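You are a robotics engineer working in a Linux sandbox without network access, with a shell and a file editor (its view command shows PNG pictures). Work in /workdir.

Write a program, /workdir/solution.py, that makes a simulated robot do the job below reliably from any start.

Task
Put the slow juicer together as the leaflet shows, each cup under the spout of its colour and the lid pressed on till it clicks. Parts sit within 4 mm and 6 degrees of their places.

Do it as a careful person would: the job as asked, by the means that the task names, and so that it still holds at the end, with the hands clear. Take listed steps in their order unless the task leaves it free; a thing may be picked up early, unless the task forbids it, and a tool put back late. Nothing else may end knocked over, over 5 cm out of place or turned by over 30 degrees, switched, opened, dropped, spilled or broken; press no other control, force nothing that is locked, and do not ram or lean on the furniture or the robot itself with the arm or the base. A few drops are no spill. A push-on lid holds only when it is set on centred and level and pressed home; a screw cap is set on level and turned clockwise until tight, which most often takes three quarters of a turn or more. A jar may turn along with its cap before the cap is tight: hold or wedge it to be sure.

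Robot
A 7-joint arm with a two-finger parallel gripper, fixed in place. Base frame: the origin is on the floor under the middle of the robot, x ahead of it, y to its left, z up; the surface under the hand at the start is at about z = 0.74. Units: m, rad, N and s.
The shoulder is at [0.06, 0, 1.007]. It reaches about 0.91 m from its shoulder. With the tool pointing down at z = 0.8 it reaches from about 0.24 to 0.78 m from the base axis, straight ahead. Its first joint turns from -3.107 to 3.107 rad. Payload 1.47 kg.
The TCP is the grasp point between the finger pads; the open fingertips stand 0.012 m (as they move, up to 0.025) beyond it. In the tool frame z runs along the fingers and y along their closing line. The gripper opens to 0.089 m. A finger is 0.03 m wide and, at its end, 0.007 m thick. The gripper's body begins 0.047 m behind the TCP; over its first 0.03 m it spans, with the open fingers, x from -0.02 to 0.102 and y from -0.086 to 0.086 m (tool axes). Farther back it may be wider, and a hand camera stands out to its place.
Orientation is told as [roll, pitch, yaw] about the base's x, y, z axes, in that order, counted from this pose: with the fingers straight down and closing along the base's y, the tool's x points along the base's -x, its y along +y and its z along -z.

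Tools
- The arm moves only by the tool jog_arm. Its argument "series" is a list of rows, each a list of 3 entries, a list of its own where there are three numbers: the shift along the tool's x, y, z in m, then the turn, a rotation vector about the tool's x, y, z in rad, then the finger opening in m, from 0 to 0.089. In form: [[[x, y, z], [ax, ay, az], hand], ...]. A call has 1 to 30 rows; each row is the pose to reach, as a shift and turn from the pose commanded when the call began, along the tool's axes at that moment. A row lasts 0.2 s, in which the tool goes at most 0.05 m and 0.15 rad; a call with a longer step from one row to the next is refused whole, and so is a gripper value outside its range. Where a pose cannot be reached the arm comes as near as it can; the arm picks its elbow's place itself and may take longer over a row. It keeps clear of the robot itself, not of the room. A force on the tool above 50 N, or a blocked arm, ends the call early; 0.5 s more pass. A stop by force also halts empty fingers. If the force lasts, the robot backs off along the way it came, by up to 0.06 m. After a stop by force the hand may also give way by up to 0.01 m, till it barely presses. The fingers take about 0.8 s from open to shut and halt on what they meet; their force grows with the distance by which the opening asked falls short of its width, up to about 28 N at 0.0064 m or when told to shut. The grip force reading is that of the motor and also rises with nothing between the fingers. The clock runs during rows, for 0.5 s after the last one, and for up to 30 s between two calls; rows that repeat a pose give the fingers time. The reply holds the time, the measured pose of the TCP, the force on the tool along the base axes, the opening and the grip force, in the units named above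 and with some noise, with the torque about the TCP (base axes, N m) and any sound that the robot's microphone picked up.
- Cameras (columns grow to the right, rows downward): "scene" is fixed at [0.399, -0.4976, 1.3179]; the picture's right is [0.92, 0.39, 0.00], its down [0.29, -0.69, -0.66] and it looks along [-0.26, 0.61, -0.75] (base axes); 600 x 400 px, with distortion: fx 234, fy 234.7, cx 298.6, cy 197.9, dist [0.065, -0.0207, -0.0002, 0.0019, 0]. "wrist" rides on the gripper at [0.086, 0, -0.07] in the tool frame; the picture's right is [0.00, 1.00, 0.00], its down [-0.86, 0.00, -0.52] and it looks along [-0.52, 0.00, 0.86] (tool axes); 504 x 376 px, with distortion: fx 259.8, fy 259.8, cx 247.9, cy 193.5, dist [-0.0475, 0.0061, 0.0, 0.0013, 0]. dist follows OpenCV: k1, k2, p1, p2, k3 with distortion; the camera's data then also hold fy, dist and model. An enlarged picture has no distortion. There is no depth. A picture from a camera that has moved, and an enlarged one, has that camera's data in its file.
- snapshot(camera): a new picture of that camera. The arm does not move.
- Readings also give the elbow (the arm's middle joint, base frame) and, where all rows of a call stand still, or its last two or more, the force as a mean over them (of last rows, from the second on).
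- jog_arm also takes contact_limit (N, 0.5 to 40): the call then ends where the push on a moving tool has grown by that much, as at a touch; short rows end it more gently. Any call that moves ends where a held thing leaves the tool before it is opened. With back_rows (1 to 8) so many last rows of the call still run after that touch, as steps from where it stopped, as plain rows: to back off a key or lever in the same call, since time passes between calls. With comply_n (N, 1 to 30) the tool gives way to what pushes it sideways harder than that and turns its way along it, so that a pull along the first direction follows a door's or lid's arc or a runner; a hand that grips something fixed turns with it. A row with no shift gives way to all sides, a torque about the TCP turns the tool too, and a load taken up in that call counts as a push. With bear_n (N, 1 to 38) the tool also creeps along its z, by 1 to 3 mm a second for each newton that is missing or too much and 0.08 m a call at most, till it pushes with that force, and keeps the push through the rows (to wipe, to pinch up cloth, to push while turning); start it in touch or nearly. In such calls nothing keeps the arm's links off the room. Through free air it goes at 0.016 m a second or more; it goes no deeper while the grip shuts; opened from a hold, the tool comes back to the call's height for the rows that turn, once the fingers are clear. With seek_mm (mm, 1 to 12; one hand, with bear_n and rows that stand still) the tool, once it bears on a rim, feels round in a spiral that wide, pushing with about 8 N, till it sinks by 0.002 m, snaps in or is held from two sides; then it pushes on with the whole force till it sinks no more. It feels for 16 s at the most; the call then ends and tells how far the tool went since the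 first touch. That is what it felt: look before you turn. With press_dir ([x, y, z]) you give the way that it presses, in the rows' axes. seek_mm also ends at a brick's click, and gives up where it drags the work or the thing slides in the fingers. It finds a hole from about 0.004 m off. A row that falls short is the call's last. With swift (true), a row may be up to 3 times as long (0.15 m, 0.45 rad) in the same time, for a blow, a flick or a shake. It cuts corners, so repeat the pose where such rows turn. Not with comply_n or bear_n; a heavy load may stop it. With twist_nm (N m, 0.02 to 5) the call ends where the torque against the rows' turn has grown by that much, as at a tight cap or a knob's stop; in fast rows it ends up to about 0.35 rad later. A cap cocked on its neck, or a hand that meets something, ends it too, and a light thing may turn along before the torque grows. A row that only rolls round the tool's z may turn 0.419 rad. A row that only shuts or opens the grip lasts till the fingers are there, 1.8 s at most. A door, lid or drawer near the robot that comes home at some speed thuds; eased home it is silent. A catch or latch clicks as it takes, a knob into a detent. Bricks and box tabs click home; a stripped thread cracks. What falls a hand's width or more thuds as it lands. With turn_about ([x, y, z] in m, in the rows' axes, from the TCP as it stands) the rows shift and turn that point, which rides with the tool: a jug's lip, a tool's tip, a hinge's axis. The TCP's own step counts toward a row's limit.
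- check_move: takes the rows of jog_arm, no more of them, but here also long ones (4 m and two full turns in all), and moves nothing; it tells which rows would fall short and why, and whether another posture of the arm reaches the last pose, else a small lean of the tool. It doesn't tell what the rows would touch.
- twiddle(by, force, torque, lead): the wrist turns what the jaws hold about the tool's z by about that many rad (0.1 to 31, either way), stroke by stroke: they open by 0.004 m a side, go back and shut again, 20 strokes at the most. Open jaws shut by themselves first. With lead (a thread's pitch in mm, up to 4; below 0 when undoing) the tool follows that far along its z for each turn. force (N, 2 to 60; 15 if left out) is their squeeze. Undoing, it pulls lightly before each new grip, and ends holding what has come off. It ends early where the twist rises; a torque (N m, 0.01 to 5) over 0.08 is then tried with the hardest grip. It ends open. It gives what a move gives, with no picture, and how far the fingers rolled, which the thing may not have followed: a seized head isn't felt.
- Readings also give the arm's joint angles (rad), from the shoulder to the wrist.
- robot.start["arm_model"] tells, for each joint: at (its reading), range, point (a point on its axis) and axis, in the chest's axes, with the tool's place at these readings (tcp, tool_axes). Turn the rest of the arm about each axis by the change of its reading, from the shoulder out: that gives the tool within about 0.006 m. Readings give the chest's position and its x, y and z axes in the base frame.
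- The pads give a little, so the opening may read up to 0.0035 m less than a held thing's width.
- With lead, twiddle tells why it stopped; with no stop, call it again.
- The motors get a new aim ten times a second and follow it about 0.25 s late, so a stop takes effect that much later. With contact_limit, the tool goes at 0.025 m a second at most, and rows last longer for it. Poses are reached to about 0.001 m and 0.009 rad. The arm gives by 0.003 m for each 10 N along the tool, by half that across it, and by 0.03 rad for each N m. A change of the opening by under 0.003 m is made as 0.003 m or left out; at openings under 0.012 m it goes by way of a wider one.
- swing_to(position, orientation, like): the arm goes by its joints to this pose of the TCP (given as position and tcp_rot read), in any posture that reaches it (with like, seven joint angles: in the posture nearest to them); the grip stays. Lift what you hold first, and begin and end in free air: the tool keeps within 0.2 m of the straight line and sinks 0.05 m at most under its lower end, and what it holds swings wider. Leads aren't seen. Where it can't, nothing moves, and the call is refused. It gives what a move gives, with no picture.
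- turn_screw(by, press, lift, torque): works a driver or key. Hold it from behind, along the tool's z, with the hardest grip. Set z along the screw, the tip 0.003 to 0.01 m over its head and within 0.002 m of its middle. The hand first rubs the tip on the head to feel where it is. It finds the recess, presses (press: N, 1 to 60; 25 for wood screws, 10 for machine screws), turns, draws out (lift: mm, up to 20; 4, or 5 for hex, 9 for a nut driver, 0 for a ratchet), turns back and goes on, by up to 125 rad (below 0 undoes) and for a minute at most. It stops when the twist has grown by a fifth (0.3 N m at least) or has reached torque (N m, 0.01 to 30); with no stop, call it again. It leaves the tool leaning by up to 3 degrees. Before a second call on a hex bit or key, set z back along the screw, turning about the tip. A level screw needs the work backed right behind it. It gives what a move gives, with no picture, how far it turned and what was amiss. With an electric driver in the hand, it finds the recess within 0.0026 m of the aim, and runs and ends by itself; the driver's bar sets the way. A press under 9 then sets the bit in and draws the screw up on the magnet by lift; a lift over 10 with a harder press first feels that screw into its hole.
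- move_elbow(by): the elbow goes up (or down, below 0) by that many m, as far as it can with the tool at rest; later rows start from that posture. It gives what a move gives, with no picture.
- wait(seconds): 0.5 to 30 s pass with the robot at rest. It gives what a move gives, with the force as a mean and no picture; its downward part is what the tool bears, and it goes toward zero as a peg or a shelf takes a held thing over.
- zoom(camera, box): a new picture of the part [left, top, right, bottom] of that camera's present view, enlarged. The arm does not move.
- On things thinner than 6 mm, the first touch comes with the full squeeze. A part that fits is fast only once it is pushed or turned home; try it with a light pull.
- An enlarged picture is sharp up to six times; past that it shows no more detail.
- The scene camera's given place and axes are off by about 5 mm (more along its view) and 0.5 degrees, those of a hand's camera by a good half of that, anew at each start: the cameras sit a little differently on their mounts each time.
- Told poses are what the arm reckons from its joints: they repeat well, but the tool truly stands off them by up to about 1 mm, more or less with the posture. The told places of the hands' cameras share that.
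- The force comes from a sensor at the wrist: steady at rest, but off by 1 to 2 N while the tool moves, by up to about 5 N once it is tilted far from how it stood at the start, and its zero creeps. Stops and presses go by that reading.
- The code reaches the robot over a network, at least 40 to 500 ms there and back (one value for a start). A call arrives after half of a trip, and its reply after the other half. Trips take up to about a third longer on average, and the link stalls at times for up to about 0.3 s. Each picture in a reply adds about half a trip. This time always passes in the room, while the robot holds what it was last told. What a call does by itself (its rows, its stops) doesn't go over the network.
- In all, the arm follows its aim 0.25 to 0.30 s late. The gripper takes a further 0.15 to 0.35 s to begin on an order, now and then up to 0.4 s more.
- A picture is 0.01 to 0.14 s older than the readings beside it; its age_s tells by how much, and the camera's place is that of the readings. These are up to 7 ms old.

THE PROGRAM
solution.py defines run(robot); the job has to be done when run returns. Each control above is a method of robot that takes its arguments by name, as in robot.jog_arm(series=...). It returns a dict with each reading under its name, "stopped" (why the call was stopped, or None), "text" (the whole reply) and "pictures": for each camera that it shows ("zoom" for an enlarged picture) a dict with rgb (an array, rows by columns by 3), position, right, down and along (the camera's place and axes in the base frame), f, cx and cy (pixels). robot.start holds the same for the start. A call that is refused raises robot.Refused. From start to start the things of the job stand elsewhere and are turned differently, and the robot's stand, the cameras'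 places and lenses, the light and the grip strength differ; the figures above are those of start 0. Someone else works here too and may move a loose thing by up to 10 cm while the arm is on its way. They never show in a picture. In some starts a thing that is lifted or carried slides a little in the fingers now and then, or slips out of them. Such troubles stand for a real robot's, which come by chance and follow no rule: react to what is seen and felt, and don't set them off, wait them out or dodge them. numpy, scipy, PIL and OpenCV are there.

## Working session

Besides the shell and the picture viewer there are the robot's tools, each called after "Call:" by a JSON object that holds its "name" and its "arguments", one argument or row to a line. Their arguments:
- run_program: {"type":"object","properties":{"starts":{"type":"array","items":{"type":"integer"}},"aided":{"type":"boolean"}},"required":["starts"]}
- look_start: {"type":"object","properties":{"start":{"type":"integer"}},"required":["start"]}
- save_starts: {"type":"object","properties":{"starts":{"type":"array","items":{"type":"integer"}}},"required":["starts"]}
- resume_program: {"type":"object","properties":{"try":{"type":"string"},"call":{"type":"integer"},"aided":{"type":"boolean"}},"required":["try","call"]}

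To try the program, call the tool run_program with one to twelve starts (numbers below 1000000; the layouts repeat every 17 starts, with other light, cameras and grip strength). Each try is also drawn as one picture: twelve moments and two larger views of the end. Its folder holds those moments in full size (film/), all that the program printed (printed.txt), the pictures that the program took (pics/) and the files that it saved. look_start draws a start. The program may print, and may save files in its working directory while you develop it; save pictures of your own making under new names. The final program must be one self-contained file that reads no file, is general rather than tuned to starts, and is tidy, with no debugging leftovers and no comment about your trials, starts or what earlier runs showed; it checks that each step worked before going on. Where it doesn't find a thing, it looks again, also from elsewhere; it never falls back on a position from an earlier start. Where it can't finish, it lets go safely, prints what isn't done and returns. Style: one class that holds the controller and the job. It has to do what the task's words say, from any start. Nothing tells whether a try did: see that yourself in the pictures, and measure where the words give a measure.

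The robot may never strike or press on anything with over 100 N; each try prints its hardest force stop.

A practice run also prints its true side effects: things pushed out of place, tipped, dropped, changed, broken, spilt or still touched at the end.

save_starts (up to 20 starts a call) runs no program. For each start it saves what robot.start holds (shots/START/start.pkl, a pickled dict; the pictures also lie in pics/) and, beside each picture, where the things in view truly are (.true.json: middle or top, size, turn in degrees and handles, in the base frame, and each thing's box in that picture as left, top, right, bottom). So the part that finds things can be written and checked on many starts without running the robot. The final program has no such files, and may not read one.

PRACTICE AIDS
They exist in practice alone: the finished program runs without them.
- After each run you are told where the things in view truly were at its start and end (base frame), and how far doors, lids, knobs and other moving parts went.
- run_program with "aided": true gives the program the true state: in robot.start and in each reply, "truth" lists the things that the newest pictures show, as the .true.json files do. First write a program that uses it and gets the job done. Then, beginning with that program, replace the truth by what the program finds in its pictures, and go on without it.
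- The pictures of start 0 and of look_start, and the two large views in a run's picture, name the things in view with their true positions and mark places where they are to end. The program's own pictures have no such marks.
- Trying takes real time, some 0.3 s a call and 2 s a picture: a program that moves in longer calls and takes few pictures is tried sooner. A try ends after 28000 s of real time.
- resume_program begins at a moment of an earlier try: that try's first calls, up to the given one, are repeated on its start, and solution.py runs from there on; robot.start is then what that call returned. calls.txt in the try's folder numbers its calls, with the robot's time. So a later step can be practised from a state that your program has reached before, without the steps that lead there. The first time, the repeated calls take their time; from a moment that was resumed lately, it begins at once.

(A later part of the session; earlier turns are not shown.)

Call:
{"name": "run_program", "arguments": {
  "starts": [20,33],
  "aided": true
}}

```text
start 20: the program ran to its end; ended at 401 s after 243 calls; force stops 0; side effects: none; picture: runs/014_start20/film.png
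truly, at the start (base frame, m): juicer motor base middle [0.389, 0.385, 0.823], turned -170.0 degrees; juice cup middle [0.449, 0.163, 0.792], turned -45.0 degrees; pulp cup middle [0.141, 0.484, 0.792], turned -134.0 degrees; juicing bowl middle [0.181, 0.591, 0.774], turned -45.0 degrees; wiper cage middle [0.027, 0.615, 0.779], turned -45.0 degrees; strainer basket middle [0.549, 0.235, 0.786], turned -45.0 degrees; auger middle [0.522, 0.102, 0.79], turned -45.0 degrees; pusher middle [0.6, -0.002, 0.789], turned -66.0 degrees; feed chute lid middle [0.654, 0.114, 0.807], turned -45.0 degrees
truly, at the end (base frame, m): juicer motor base middle [0.389, 0.385, 0.823], turned -170.0 degrees; juice cup middle [0.289, 0.367, 0.799], turned 111.0 degrees; pulp cup middle [0.49, 0.403, 0.799], turned 170.0 degrees; juicing bowl middle [0.389, 0.384, 0.904], turned -170.0 degrees; wiper cage middle [0.39, 0.384, 0.913], turned -109.0 degrees; strainer basket middle [0.389, 0.385, 0.92], turned -28.0 degrees; auger middle [0.389, 0.385, 0.928], turned 9.0 degrees; pusher middle [0.389, 0.384, 1.026], turned -31.0 degrees; feed chute lid middle [0.389, 0.384, 0.985], turned -10.0 degrees
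.01, 0.0] g 0.0512 q [0.32, 1.19, 0.04] 
  #231 jog 3  t 382.4 [0.3893, 0.3849, 1.1595] [0.003, 0.005, -2.267] F [-0.1, 0.3, -0.7] T [-0.04, 0.0, 0.0] g 0.0512 q [0.32, 1.29, 0.02] 
hover pusher in hand d(tool x,y; up) [-1.1  0.2 -0.2] tilt 0 dyaw -0.1
  #233 jog 5 {'contact_limit': 5} t 384.2 [0.3893, 0.3847, 1.1447] [-0.003, -0.002, -2.267] F [0.0, 0.3, -0.7] T [-0.04, 0.0, 0.01] g 0.0512 q [0.31, 1.35, 0.02] 
  #234 jog 19 {'contact_limit': 4} t 388.6 [0.3888, 0.3853, 1.1077] [-0.003, -0.002, -2.266] F [0.0, 0.3, -0.9] T [-0.04, 0.02, 0.0] g 0.0512 q [0.31, 1.5, 0.01] 
  #235 jog 18 {'contact_limit': 4} t 392.9 [0.3895, 0.3845, 1.0734] [0.003, 0.003, -2.274] F [0.0, 0.4, 1.7] T [-0.06, 0.06, 0.01] g 0.0512 q [0.31, 1.63, 0.02] 
down pusher True left [ 0.5 -0.5  0.2]
down pusher in hand d(tool x,y; up) [-0.8 -0.2 -0.1] tilt 0 dyaw -0.7
  #237 jog 2  t 394.4 [0.3893, 0.3845, 1.0727] [0.003, 0.003, -2.274] F [0.1, 0.2, -0.3] T [-0.04, 0.03, 0.0] g 0.074 q [0.31, 1.63, 0.02] 
  #238 jog 5  t 396.1 [0.3893, 0.3839, 1.1038] [0.003, 0.003, -2.274] F [0.0, 0.3, -0.3] T [-0.05, 0.02, -0.01] g 0.074 q [0.31, 1.52, 0.02] 
  #239 jog 3  t 397.3 [0.3892, 0.3844, 1.1437] [0.003, 0.003, -2.274] F [0.1, 0.2, -0.3] T [-0.04, 0.01, 0.0] g 0.074 q [0.32, 1.36, 0.03] 
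after pusher d [ 0.  -1.   0.5] yaw -31.0 tilt 0 [0.389, 0.384, 1.026]
  #241 jog 3  t 398.7 [0.389, 0.3844, 1.1796] [0.003, 0.003, -2.274] F [0.0, 0.1, -0.3] T [-0.03, 0.02, 0.0] g 0.074 q [0.33, 1.18, 0.04] 
  #242 swi 0  t 400.3 [0.409, -0.0014, 1.1997] [-0.007, 0.005, 3.14] F [-0.1, -0.1, 0.2] T [0.0, 0.0, -0.01] g 0.074 q [-0.01, 1.7, -0.0] 
  #243 jog 2  t 401.3 [0.4107, 0.0015, 1.2006] [0.009, -0.003, 3.14] F [0.1, 0.1, -0.4] T [-0.02, 0.04, 0.0] g 0.074 q [0.0, 1.69, 0.01] 
END juicer motor base [0.389, 0.385, 0.823] -170.0 0 [0.74, 0.906]
END juice cup [0.289, 0.367, 0.799] 111.0 0 [0.752, 0.847]
END pulp cup [0.49, 0.403, 0.799] 170.0 0 [0.752, 0.847]
END juicing bowl [0.389, 0.384, 0.904] -170.0 0 [0.875, 0.933]
END wiper cage [0.39, 0.384, 0.913] -109.0 0 [0.879, 0.947]
END strainer basket [0.389, 0.385, 0.92] -28.0 0 [0.879, 0.961]
END auger [0.389, 0.385, 0.928] 9.0 0 [0.883, 0.974]
END pusher [0.389, 0.384, 1.026] -31.0 0 [0.982, 1.07]
END feed chute lid [0.389, 0.384, 0.985] -10.0 0 [0.923, 1.048]
END slow juicer leaflet [0.615, 0.589, 0.873] -51.0 0 [0.74, 1.005]
END white drying tray [0.575, 0.136, 0.746] -45.0 0 [0.74, 0.753]
END grey drying tray [0.122, 0.589, 0.746] -45.0 0 [0.74, 0.753]

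start 33: the program ran to its end; ended at 408 s after 258 calls; force stops 0; side effects: none; picture: runs/014_start33/film.png
truly, at the start (base frame, m): juicer motor base middle [0.698, 0.103, 0.823], turned -172.0 degrees; juice cup middle [0.621, -0.064, 0.792], turned -55.0 degrees; pulp cup middle [0.555, 0.249, 0.787], turned 29.0 degrees; juicing bowl middle [0.717, 0.389, 0.774], turned -90.0 degrees; wiper cage middle [0.625, 0.515, 0.779], turned -90.0 degrees; strainer basket middle [0.724, -0.086, 0.786], turned -93.0 degrees; auger middle [0.606, -0.155, 0.79], turned -93.0 degrees; pusher middle [0.585, -0.255, 0.789], turned -93.0 degrees; feed chute lid middle [0.704, -0.245, 0.807], turned -93.0 degrees
truly, at the end (base frame, m): juicer motor base middle [0.698, 0.103, 0.823], turned -172.0 degrees; juice cup middle [0.597, 0.089, 0.799], turned 98.0 degrees; pulp cup middle [0.798, 0.117, 0.799], turned 13.0 degrees; juicing bowl middle [0.698, 0.103, 0.904], turned -173.0 degrees; wiper cage middle [0.698, 0.102, 0.913], turned -114.0 degrees; strainer basket middle [0.698, 0.103, 0.92], turned -73.0 degrees; auger middle [0.698, 0.103, 0.928], turned -52.0 degrees; pusher middle [0.697, 0.103, 1.026], turned -62.0 degrees; feed chute lid middle [0.698, 0.103, 0.985], turned -62.0 degrees
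 -0.0
  #246 jog 5 {'contact_limit': 5} t 389.1 [0.695, 0.1023, 1.1451] [-0.001, 0.265, -3.002] F [0.4, 0.5, 0.0] T [-0.06, 0.09, 0.0] g 0.052 q [0.2, 1.02, 0.07] 
  #247 jog 2  t 390.1 [0.6951, 0.1023, 1.1451] [0.006, 0.259, -3.0] F [0.6, 0.8, -0.1] T [-0.1, 0.11, -0.01] g 0.052 q [0.2, 1.0, 0.07] 
  #248 jog 2  t 391.0 [0.694, 0.103, 1.1445] [-0.002, 0.265, -3.002] F [0.4, 0.5, 0.3] T [-0.07, 0.1, 0.0] g 0.052 q [0.2, 1.03, 0.07] 
  #249 jog 18 {'contact_limit': 4} t 395.2 [0.695, 0.1026, 1.1101] [-0.002, 0.265, -3.002] F [0.4, 0.3, 0.3] T [-0.05, 0.1, 0.0] g 0.052 q [0.2, 1.19, 0.07] 
  #250 jog 18 {'contact_limit': 4} t 399.4 [0.6947, 0.1027, 1.0748] [0.0, 0.255, -3.002] F [0.4, 0.5, 0.2] T [-0.08, 0.1, 0.0] g 0.052 q [0.19, 1.31, 0.07] 
down pusher True left [-0.   0.2 -0.6]
down pusher in hand d(tool x,y; up) [-0.7  0.  -0.9] tilt 0 dyaw 0.0
  #252 jog 2  t 400.8 [0.6946, 0.1026, 1.0747] [0.0, 0.255, -3.002] F [0.4, 0.6, 0.7] T [-0.09, 0.09, -0.01] g 0.0736 q [0.19, 1.31, 0.07] 
  #253 jog 5  t 402.4 [0.694, 0.1021, 1.1057] [0.0, 0.255, -3.002] F [0.4, 0.7, 0.3] T [-0.1, 0.08, -0.02] g 0.0736 q [0.19, 1.2, 0.07] 
  #254 jog 3  t 403.6 [0.6937, 0.1026, 1.1454] [0.0, 0.255, -3.002] F [0.5, 0.6, -0.1] T [-0.08, 0.09, 0.0] g 0.0736 q [0.19, 1.0, 0.06] 
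after pusher d [-1.   0.   0.5] yaw -62.0 tilt 0 [0.697, 0.103, 1.026]
  #256 jog 3  t 404.9 [0.6938, 0.1024, 1.1802] [0.0, 0.255, -3.002] F [0.2, 0.6, 0.7] T [-0.09, 0.07, -0.01] g 0.0736 q [0.18, 0.72, 0.06] 
  #257 swi 0  t 406.8 [0.4096, -0.0004, 1.2002] [0.0, 0.0, 3.142] F [0.1, 0.1, 0.7] T [-0.01, 0.04, 0.01] g 0.0736 q [0.0, 1.7, -0.0] 
  #258 jog 2  t 407.8 [0.4105, -0.0, 1.2005] [0.0, -0.002, -3.142] F [0.5, 0.1, 0.6] T [-0.01, 0.09, 0.01] g 0.0736 q [0.0, 1.69, -0.0] 
END juicer motor base [0.698, 0.103, 0.823] -172.0 0 [0.74, 0.906]
END juice cup [0.597, 0.089, 0.799] 98.0 0 [0.752, 0.847]
END pulp cup [0.798, 0.117, 0.799] 13.0 0 [0.752, 0.847]
END juicing bowl [0.698, 0.103, 0.904] -173.0 0 [0.875, 0.933]
END wiper cage [0.698, 0.102, 0.913] -114.0 0 [0.879, 0.947]
END strainer basket [0.698, 0.103, 0.92] -73.0 0 [0.879, 0.961]
END auger [0.698, 0.103, 0.928] -52.0 0 [0.883, 0.974]
END pusher [0.697, 0.103, 1.026] -62.0 0 [0.982, 1.07]
END feed chute lid [0.698, 0.103, 0.985] -62.0 0 [0.923, 1.048]
END slow juicer leaflet [1.0, 0.181, 0.873] -80.0 0 [0.74, 1.005]
END white drying tray [0.668, -0.171, 0.746] -93.0 0 [0.74, 0.753]
END grey drying tray [0.674, 0.429, 0.746] -90.0 0 [0.74, 0.753]
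```

```bash
cd /workdir; for r in 014_start20 014_start33; do echo == $r; grep -v '^  #' runs/$r/printed.txt | grep -v ^END | cut -c1-130; done; grep -n -A22 'down auger True\|down auger False' runs/014_start20/printed.txt | cut -c1-260; grep -A22 'after lid' runs/014_start33/printed.txt | cut -c1-220
```

```text
== 014_start20
plan juice cup side 0 tilt -10.0 cost 2.44 ease 0.0
look juice cup d [0. 0. 0.] yaw -45.0 tilt 0 [0.449, 0.163, 0.792]
near juice cup d [0. 0. 0.] yaw -45.0 tilt 0 [0.449, 0.163, 0.792]
lift juice cup in hand d(tool x,y; up) [-0.5  0.4 -0.1] tilt 0 dyaw 0.0
hover juice cup in hand d(tool x,y; up) [ 0.2 -0.1 -0.3] tilt 0 dyaw 0.1
low juice cup in hand d(tool x,y; up) [-0.5  0.3  0.3] tilt 0 dyaw 0.1
down juice cup True left [ 0.1 -0.3  0.6]
down juice cup in hand d(tool x,y; up) [-0.3 -0.1 -0.1] tilt 0 dyaw -0.1
after juice cup d [ 0.5 -0.3  0. ] yaw 111.0 tilt 0 [0.289, 0.367, 0.799]
plan pulp cup side 0 tilt -10.0 cost 0.85 ease 0.0
look pulp cup d [0. 0. 0.] yaw -134.0 tilt 0 [0.141, 0.484, 0.792]
near pulp cup d [0. 0. 0.] yaw -134.0 tilt 0 [0.141, 0.484, 0.792]
lift pulp cup in hand d(tool x,y; up) [ 0.6 -0.5 -0.1] tilt 0 dyaw 0.2
hover pulp cup in hand d(tool x,y; up) [ 1.  -0.  -0.3] tilt 0 dyaw 0.8
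low pulp cup in hand d(tool x,y; up) [ 0.2  0.1 -0.2] tilt 0 dyaw 0.3
down pulp cup False left [-0.4 -0.1  2.2]
down pulp cup in hand d(tool x,y; up) [ 0.7 -0.2 -0.7] tilt 0 dyaw 0.9
after pulp cup d [0.5 0.3 0. ] yaw 170.0 tilt 0 [0.49, 0.403, 0.799]
plan bowl side -0.0562 tilt 0.0 cost 0.01 ease 0.0
look bowl d [0. 0. 0.] yaw -45.0 tilt 0 [0.181, 0.591, 0.774]
near bowl d [0. 0. 0.] yaw -45.0 tilt 0 [0.181, 0.591, 0.774]
lift bowl in hand d(tool x,y; up) [-0.5 -1.2 -0.4] tilt 0 dyaw 0.0
hover bowl in hand d(tool x,y; up) [-0.1 -1.7  0.1] tilt 0 dyaw -0.1
down bowl True left [-0.3  0.   0.5]
down bowl in hand d(tool x,y; up) [ 0.3  0.9 -0.6] tilt 0 dyaw 0.0
after bowl d [ 0. -1.  0.] yaw -170.0 tilt 0 [0.389, 0.384, 0.904]
plan cage side 0.0513 tilt 0.0 cost 0.0 ease 0.0
look cage d [0. 0. 0.] yaw -45.0 tilt 0 [0.027, 0.615, 0.779]
near cage d [0. 0. 0.] yaw -45.0 tilt 0 [0.027, 0.615, 0.779]
lift cage in hand d(tool x,y; up) [-0.3  1.9 -0.5] tilt 0 dyaw -0.2
hover cage in hand d(tool x,y; up) [ 0.4 -0.5 -0. ] tilt 0 dyaw 0.3
down cage True left [-0.4 -0.1  0.5]
down cage in hand d(tool x,y; up) [0.3 0.  0.3] tilt 0 dyaw -0.2
after cage d [ 1. -1.  0.] yaw -109.0 tilt 0 [0.39, 0.384, 0.913]
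plan strainer side 0.0447 tilt 0.0 cost 0.0 ease 0.0
look strainer d [0. 0. 0.] yaw -45.0 tilt 0 [0.549, 0.235, 0.786]
near strainer d [0. 0. 0.] yaw -45.0 tilt 0 [0.549, 0.235, 0.786]
lift strainer in hand d(tool x,y; up) [-0.4  0.9  0.1] tilt 0 dyaw 1.6
hover strainer in hand d(tool x,y; up) [-0.3  1.4 -0.1] tilt 0 dyaw 2.1
down strainer True left [-0.2  0.4 -0.8]
down strainer in hand d(tool x,y; up) [-0.7  1.3 -0.1] tilt 0 dyaw 1.9
after strainer d [0. 0. 0.] yaw -28.0 tilt 0 [0.389, 0.385, 0.92]
plan auger side 0 tilt 0.0 cost 0.11 ease 0.0
look auger d [0. 0. 0.] yaw -45.0 tilt 0 [0.522, 0.102, 0.79]
near auger d [0. 0. 0.] yaw -45.0 tilt 0 [0.522, 0.102, 0.79]
lift auger in hand d(tool x,y; up) [-1.2  0.5 -0. ] tilt 0 dyaw 0.3
hover auger in hand d(tool x,y; up) [-0.9  0.4 -0.1] tilt 1 dyaw 0.3
down auger False left [-0.6 -0.1 16.4]
down auger in hand d(tool x,y; up) [-0.4  1.   0.1] tilt 1 dyaw 0.3
auger sunk
auger stop 1
auger stop 2
auger mid
after auger d [0. 1. 0.] yaw 9.0 tilt 0 [0.389, 0.386, 0.928]
plan lid side 0 tilt 0.0 cost 0.0 ease 0.0
look lid d [0. 0. 0.] yaw -45.0 tilt 0 [0.654, 0.114, 0.807]
near lid d [0. 0. 0.] yaw -45.0 tilt 0 [0.654, 0.114, 0.807]
lift lid in hand d(tool x,y; up) [-1.   0.1 -1.1] tilt 0 dyaw 0.0
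hover lid in hand d(tool x,y; up) [0.2 0.1 0.4] tilt 0 dyaw 0.0
low lid in hand d(tool x,y; up) [0.1 0.5 0.3] tilt 1 dyaw -0.1
down lid True left [ 0.1 -0.1  0.5]
down lid in hand d(tool x,y; up) [ 0.2 -0.3  0.5] tilt 0 dyaw 0.0
after lid d [ 0.  -1.  -0.5] yaw -10.0 tilt 0 [0.389, 0.384, 0.987]
plan pusher side 0 tilt 0.0 cost 0.0 ease 0.0
look pusher d [0. 0. 0.] yaw -66.0 tilt 0 [0.6, -0.002, 0.789]
near pusher d [ 5. 93.  0.] yaw -69.0 tilt 0 [0.605, 0.091, 0.789]
SEARCH pusher
{'name': 'pusher', 'centre': [0.605, 0.091, 0.789], 'size': [0.052, 0.052, 0.088], 'yaw': -69.0, 'tilt': 0, 'foot_top_z': [0.745, 
plan pusher side 0 tilt 0.0 cost 0.0 ease 0.0
look pusher d [0. 0. 0.] yaw -69.0 tilt 0 [0.605, 0.091, 0.789]
near pusher d [0. 0. 0.] yaw -69.0 tilt 0 [0.605, 0.091, 0.789]
lift pusher in hand d(tool x,y; up) [-0.6  0.6 -0.2] tilt 0 dyaw -0.4
hover pusher in hand d(tool x,y; up) [-1.1  0.2 -0.2] tilt 0 dyaw -0.1
down pusher True left [ 0.5 -0.5  0.2]
down pusher in hand d(tool x,y; up) [-0.8 -0.2 -0.1] tilt 0 dyaw -0.7
after pusher d [ 0.  -1.   0.5] yaw -31.0 tilt 0 [0.389, 0.384, 1.026]
== 014_start33
plan juice cup side 0 tilt -20.0 cost 3.35 ease 0.0
look juice cup d [0. 0. 0.] yaw -55.0 tilt 0 [0.621, -0.064, 0.792]
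near juice cup d [0. 0. 0.] yaw -55.0 tilt 0 [0.621, -0.064, 0.792]
lift juice cup in hand d(tool x,y; up) [ 0.5  0.4 -0.2] tilt 0 dyaw -0.2
hover juice cup in hand d(tool x,y; up) [ 0.1 -0.3  0.6] tilt 0 dyaw 0.1
low juice cup in hand d(tool x,y; up) [ 0.3 -0.6  0.2] tilt 0 dyaw -0.1
down juice cup True left [-0.2 -0.5  0.6]
down juice cup in hand d(tool x,y; up) [-0.2  0.6 -0.1] tilt 0 dyaw -0.2
after juice cup d [0.  0.2 0. ] yaw 98.0 tilt 0 [0.597, 0.089, 0.799]
plan pulp cup side 0 tilt 10.0 cost 58.82 ease 0.0
look pulp cup d [0. 0. 0.] yaw 29.0 tilt 0 [0.555, 0.249, 0.787]
near pulp cup d [0. 0. 0.] yaw 29.0 tilt 0 [0.555, 0.249, 0.787]
lift pulp cup in hand d(tool x,y; up) [-0.6  0.2 -0.7] tilt 0 dyaw -0.1
hover pulp cup in hand d(tool x,y; up) [-1.1 -0.3 -0.3] tilt 6 dyaw -4.9
low pulp cup in hand d(tool x,y; up) [-0.3  0.1 -0.2] tilt 1 dyaw -4.4
down pulp cup False left [-0.2  0.8  1.7]
down pulp cup in hand d(tool x,y; up) [-0.8  0.4 -0.2] tilt 0 dyaw -4.8
after pulp cup d [-1.  -0.2  0. ] yaw 13.0 tilt 0 [0.798, 0.117, 0.799]
plan bowl side -0.0562 tilt 0.0 cost 0.01 ease 0.0
look bowl d [0. 0. 0.] yaw -90.0 tilt 0 [0.717, 0.389, 0.774]
near bowl d [0. 0. 0.] yaw -90.0 tilt 0 [0.717, 0.389, 0.774]
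lift bowl in hand d(tool x,y; up) [-0.2 -0.3 -3. ] tilt 4 dyaw -0.2
hover bowl in hand d(tool x,y; up) [-0.4 -0.7  0.2] tilt 1 dyaw -0.9
down bowl True left [-0.1 -0.3  0.2]
down bowl in hand d(tool x,y; up) [-0.  -0.3  0.8] tilt 1 dyaw -0.1
after bowl d [0. 0. 0.] yaw -173.0 tilt 0 [0.698, 0.103, 0.904]
plan cage side 0.0513 tilt 5.0 cost 0.09 ease 0.0
look cage d [0. 0. 0.] yaw -90.0 tilt 0 [0.625, 0.515, 0.779]
near cage d [0. 0. 0.] yaw -90.0 tilt 0 [0.625, 0.515, 0.779]
lift cage in hand d(tool x,y; up) [0.3 1.  0.1] tilt 5 dyaw -1.0
SEARCH cage
{'name': 'wiper cage', 'centre': [0.68, 0.379, 0.779], 'size': [0.106, 0.106, 0.068], 'yaw': -96.0, 'tilt': 0, 'foot_top_z': [0.74
plan cage side 0.0513 tilt 0.0 cost 0.0 ease 0.0
look cage d [0. 0. 0.] yaw -96.0 tilt 0 [0.68, 0.379, 0.779]
near cage d [0. 0. 0.] yaw -96.0 tilt 0 [0.68, 0.379, 0.779]
lift cage in hand d(tool x,y; up) [ 0.1  1.9 -0.2] tilt 4 dyaw -0.1
hover cage in hand d(tool x,y; up) [-0.8 -0.4  0. ] tilt 0 dyaw -0.1
down cage True left [-0.3 -0.2 -0.2]
down cage in hand d(tool x,y; up) [-0.5 -0.1 -0.5] tilt 0 dyaw -0.1
after cage d [ 0. -1.  0.] yaw -114.0 tilt 0 [0.698, 0.102, 0.913]
plan strainer side 0.0447 tilt 0.0 cost 0.0 ease 0.0
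look strainer d [0. 0. 0.] yaw -93.0 tilt 0 [0.724, -0.086, 0.786]
near strainer d [0. 0. 0.] yaw -93.0 tilt 0 [0.724, -0.086, 0.786]
lift strainer in hand d(tool x,y; up) [-0.2  1.9  0.2] tilt 0 dyaw -0.7
hover strainer in hand d(tool x,y; up) [ 0.7 -0.7 -0.3] tilt 0 dyaw -0.9
down strainer True left [-0.2 -0.5 -0.3]
down strainer in hand d(tool x,y; up) [ 0.1 -0.5  0.2] tilt 0 dyaw -0.9
after strainer d [ 0. -1.  0.] yaw -73.0 tilt 0 [0.698, 0.102, 0.92]
plan auger side 0 tilt 5.0 cost 0.09 ease 0.0
look auger d [0. 0. 0.] yaw -93.0 tilt 0 [0.606, -0.155, 0.79]
near auger d [0. 0. 0.] yaw -93.0 tilt 0 [0.606, -0.155, 0.79]
lift auger in hand d(tool x,y; up) [ 0.4 -0.5 -0.2] tilt 0 dyaw -0.2
hover auger in hand d(tool x,y; up) [ 0.7 -0.2  0.1] tilt 0 dyaw -0.3
down auger False left [ 0.1 -0.  16.1]
down auger in hand d(tool x,y; up) [-0.3 -0.1  0.4] tilt 0 dyaw 0.2
auger sunk
auger stop 1
auger stop 2
auger mid
after auger d [0. 0. 0.] yaw -52.0 tilt 0 [0.698, 0.103, 0.928]
plan lid side 0 tilt 0.0 cost 0.0 ease 0.0
look lid d [0. 0. 0.] yaw -93.0 tilt 0 [0.704, -0.245, 0.807]
near lid d [0. 0. 0.] yaw -93.0 tilt 0 [0.704, -0.245, 0.807]
lift lid in hand d(tool x,y; up) [-1.   0.3 -0.4] tilt 2 dyaw 0.0
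hover lid in hand d(tool x,y; up) [-0.2  0.2 -0.7] tilt 3 dyaw 0.1
low lid in hand d(tool x,y; up) [-0.8  0.6  0.2] tilt 0 dyaw 0.1
down lid True left [0.2 0.4 0. ]
down lid in hand d(tool x,y; up) [-0.3  0.1 -0. ] tilt 0 dyaw 0.1
after lid d [ 0.   0.  -0.5] yaw -62.0 tilt 0 [0.698, 0.103, 0.987]
plan pusher side 0 tilt 15.0 cost 0.76 ease 0.0
look pusher d [0. 0. 0.] yaw -93.0 tilt 0 [0.585, -0.255, 0.789]
near pusher d [0. 0. 0.] yaw -93.0 tilt 0 [0.585, -0.255, 0.789]
lift pusher in hand d(tool x,y; up) [-0.9  0.1 -0.8] tilt 0 dyaw 0.2
hover pusher in hand d(tool x,y; up) [-0.7  0.  -0.4] tilt 1 dyaw -0.0
down pusher True left [-0.   0.2 -0.6]
down pusher in hand d(tool x,y; up) [-0.7  0.  -0.9] tilt 0 dyaw 0.0
after pusher d [-1.   0.   0.5] yaw -62.0 tilt 0 [0.697, 0.103, 1.026]
163:down auger False left [-0.6 -0.1 16.4]
164-down auger in hand d(tool x,y; up) [-0.4  1.   0.1] tilt 1 dyaw 0.3
165-  #161 jog 7 {'bear_n': 4, 'twist_nm': 0.1} t 267.6 [0.3887, 0.3849, 0.9922] [-0.002, 0.0, -2.066] F [-0.1, 0.3, -1.4] T [-0.02, -0.01, 0.01] g 0.0219 q [0.33, 1.84, -0.18] 
166-  #162 jog 7 {'bear_n': 4, 'twist_nm': 0.1} t 269.6 [0.3887, 0.3849, 0.9802] [-0.002, -0.003, -1.856] F [-0.2, 0.4, -0.1] T [-0.03, 0.01, 0.01] g 0.0219 q [0.34, 1.86, -0.39] 
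167-  #163 jog 2 {'contact_limit': 4} t 270.7 [0.3886, 0.3852, 0.9818] [-0.002, -0.003, -1.856] F [-0.2, 0.3, -1.6] T [-0.03, -0.01, 0.01] g 0.0219 q [0.34, 1.86, -0.39] 
168-auger sunk
169-  #164 jog 28 {'twist_nm': 0.04} t 272.9 [0.389, 0.3848, 0.9809] [-0.001, -0.002, -1.749] F [0.0, 0.4, -1.5] T [0.0, 0.01, 0.0] g 0.0219 q [0.35, 1.86, -0.5] ['stopped in row 9: the torque grew by the amount asked; the commanded pose is now the measured on
170-auger stop 1
171-  #165 jog 28 {'twist_nm': 0.06} t 278.9 [0.3893, 0.3851, 0.9808] [-0.003, -0.004, -2.127] F [0.0, 0.7, -1.9] T [0.0, -0.01, 0.01] g 0.0219 q [0.33, 1.86, -0.12] ['stopped in row 27: the torque grew by the amount asked; the commanded pose is now the measur
172-auger stop 2
173-  #166 jog 9  t 281.3 [0.389, 0.3856, 0.9817] [-0.003, -0.005, -1.946] F [0.0, 0.3, -1.5] T [-0.05, 0.0, 0.01] g 0.0219 q [0.34, 1.86, -0.3] 
174-auger mid
175-  #167 jog 2  t 282.9 [0.389, 0.3856, 0.9817] [-0.003, -0.005, -1.946] F [-0.1, 0.3, -0.1] T [-0.05, -0.01, 0.02] g 0.044 q [0.34, 1.86, -0.3] 
176-  #168 jog 5  t 284.5 [0.389, 0.385, 1.0125] [-0.003, -0.005, -1.946] F [-0.1, 0.4, -0.3] T [-0.06, 0.0, 0.0] g 0.044 q [0.34, 1.78, -0.3] 
177-  #169 jog 3  t 285.8 [0.3888, 0.3852, 1.0531] [-0.003, -0.004, -1.946] F [0.0, 0.3, -0.1] T [-0.06, 0.01, 0.0] g 0.044 q [0.34, 1.68, -0.31] 
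178-after auger d [0. 1. 0.] yaw 9.0 tilt 0 [0.389, 0.386, 0.928]
179-plan lid side 0 tilt 0.0 cost 0.0 ease 0.0
180-  #171 jog 3  t 287.4 [0.3888, 0.3849, 1.0838] [-0.003, -0.005, -1.946] F [-0.1, 0.3, 0.0] T [-0.04, 0.0, 0.01] g 0.0733 q [0.35, 1.58, -0.31] 
181-  #172 swi 0  t 289.1 [0.6548, 0.1126, 1.084] [0.0, 0.0, -2.88] F [0.0, 0.5, 0.0] T [-0.07, 0.01, 0.0] g 0.0733 q [0.02, 1.0, -0.07] 
182-  #173 jog 7  t 291.1 [0.653, 0.1151, 0.9197] [-0.002, -0.002, -2.88] F [-0.2, 0.2, 0.0] T [-0.03, -0.02, 0.0] g 0.0733 q [0.02, 1.51, -0.06] 
183-look lid d [0. 0. 0.] yaw -45.0 tilt 0 [0.654, 0.114, 0.807]
184-  #175 jog 3  t 292.4 [0.654, 0.1142, 0.9075] [-0.002, -0.002, -2.88] F [-0.1, 0.3, -0.1] T [-0.04, 0.0, 0.0] g 0.0733 q [0.02, 1.53, -0.06] 
185-  #176 jog 20 {'contact_limit': 5} t 297.1 [0.6546, 0.1145, 0.8526] [0.002, 0.005, -2.88] F [0.0, 0.2, -0.1] T [-0.04, 0.01, 0.0] g 0.0733 q [0.02, 1.6, -0.06] 
after lid d [ 0.   0.  -0.5] yaw -62.0 tilt 0 [0.698, 0.103, 0.987]
  #208 jog 3  t 332.1 [0.7077, 0.1042, 1.0955] [0.0, 0.134, -3.004] F [0.3, -0.3, 0.9] T [0.04, 0.08, 0.02] g 0.0404 q [-0.03, 0.0, 0.02] 
  #209 jog 4 {'contact_limit': 5} t 333.3 [0.7086, 0.105, 1.0868] [0.0, 0.133, -3.004] F [0.7, -0.1, 0.7] T [0.02, 0.13, 0.01] g 0.0404 q [-0.03, -0.05, 0.02] ['out of reach, approached as far as the arm can: row 3 (row 
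  #210 jog 19 {'contact_limit': 4} t 335.5 [0.7102, 0.1048, 1.0822] [0.0, 0.133, -3.004] F [0.2, -0.1, 0.6] T [0.02, 0.05, 0.01] g 0.0404 q [-0.03, -0.06, 0.02] ['out of reach, approached as far as the arm can: row 8 (ro
  #211 jog 3  t 336.6 [0.711, 0.1041, 1.0798] [0.0, 0.133, -3.004] F [0.3, 0.0, 0.6] T [0.01, 0.06, 0.01] g 0.0404 q [-0.03, -0.07, 0.02] 
  #212 jog 3  t 338.0 [0.7109, 0.1044, 1.0782] [0.0, 0.133, -2.995] F [0.1, 0.3, 0.4] T [-0.03, 0.04, 0.0] g 0.0404 q [-0.03, -0.08, 0.01] 
  #213 jog 3  t 339.3 [0.7117, 0.1051, 1.0761] [0.0, 0.131, -2.995] F [0.0, 0.1, 0.6] T [-0.01, 0.02, 0.0] g 0.0404 q [-0.03, -0.08, 0.01] 
  #214 jog 3  t 340.6 [0.7118, 0.1049, 1.075] [0.0, 0.131, -2.995] F [0.0, -0.1, 0.6] T [0.02, 0.03, 0.02] g 0.0404 q [-0.03, -0.08, 0.01] 
  #215 jog 3  t 341.4 [0.7118, 0.1049, 1.075] [0.0, 0.131, -2.995] F [0.3, 0.1, 0.8] T [-0.01, 0.08, 0.01] g 0.0404 q [-0.03, -0.08, 0.01] ['out of reach, approached as far as the arm can: row 1 (row 1: joint 4 at its en
  #216 jog 3  t 342.6 [0.7118, 0.1049, 1.0746] [0.0, 0.119, -2.995] F [0.7, 0.0, 3.4] T [-0.02, 0.0, 0.01] g 0.0404 q [-0.03, -0.04, 0.01] 
  #217 jog 3  t 343.8 [0.7124, 0.1049, 1.0746] [0.0, 0.119, -2.995] F [-0.4, 0.1, 5.0] T [-0.08, 0.08, 0.0] g 0.0404 q [-0.03, -0.03, 0.01] 
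  #218 jog 3  t 344.9 [0.7128, 0.1049, 1.0745] [0.002, 0.12, -2.995] F [-0.9, -0.1, 7.2] T [-0.08, 0.1, 0.01] g 0.0408 q [-0.03, -0.04, 0.01] 
  #219 jog 3  t 346.1 [0.7128, 0.1048, 1.0744] [0.0, 0.122, -2.995] F [-1.2, -0.1, 9.7] T [-0.04, 0.14, 0.0] g 0.0408 q [-0.03, -0.04, 0.01] 
  #220 jog 3  t 346.9 [0.7128, 0.1048, 1.0743] [0.0, 0.122, -2.995] F [-1.2, -0.1, 9.8] T [-0.04, 0.14, 0.01] g 0.0408 q [-0.03, -0.04, 0.01] ['out of reach, approached as far as the arm can: row 1 (row 1: joint 4 at its
  #221 jog 3  t 348.1 [0.7128, 0.1047, 1.0743] [0.0, 0.124, -2.995] F [-1.0, -0.1, 10.9] T [-0.02, 0.17, 0.01] g 0.0408 q [-0.03, -0.05, 0.01] 
  #222 jog 3  t 350.0 [0.713, 0.1037, 1.0741] [0.009, 0.129, -2.997] F [-1.1, -2.0, 12.8] T [-0.32, 0.12, 0.04] g 0.0344 q [-0.04, -0.06, 0.01] 
  #223 jog 3  t 351.9 [0.7138, 0.1031, 1.0736] [0.007, 0.124, -3.0] F [-1.2, -2.7, 14.9] T [-0.27, 0.2, 0.06] g 0.0356 q [-0.03, -0.04, 0.01] 
  #224 jog 3  t 353.4 [0.7139, 0.1036, 1.0726] [0.003, 0.12, -3.001] F [-1.1, -2.4, 12.9] T [-0.28, 0.24, 0.02] g 0.0416 q [-0.03, -0.04, 0.02] ['out of reach, approached as far as the arm can: row 1 (row 1: joint 4 at i
  #225 jog 3  t 354.5 [0.7135, 0.1028, 1.0735] [0.006, 0.126, -3.002] F [-0.9, -2.7, 15.3] T [-0.17, 0.2, 0.05] g 0.0364 q [-0.03, -0.05, 0.02] 
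  #226 jog 3  t 355.7 [0.7137, 0.1024, 1.0733] [0.002, 0.124, -3.002] F [-1.0, -2.2, 17.4] T [-0.08, 0.13, 0.05] g 0.0368 q [-0.03, -0.04, 0.02] 
  #227 jog 3  t 356.9 [0.7146, 0.1028, 1.0732] [0.002, 0.126, -3.002] F [-1.0, -1.9, 19.6] T [-0.1, 0.14, 0.03] g 0.0372 q [-0.03, -0.04, 0.02] 
  #228 jog 3  t 357.7 [0.7146, 0.1028, 1.0732] [0.002, 0.126, -3.002] F [-0.9, -1.7, 19.7] T [-0.12, 0.16, 0.03] g 0.0372 q [-0.03, -0.04, 0.02] ['out of reach, approached as far as the arm can: row 1 (row 1: joint 4 at 
  #229 jog 3  t 358.8 [0.7147, 0.1025, 1.0728] [0.002, 0.124, -3.002] F [-0.1, -0.9, 21.6] T [-0.21, 0.13, 0.04] g 0.0372 q [-0.03, -0.04, 0.01] 
```

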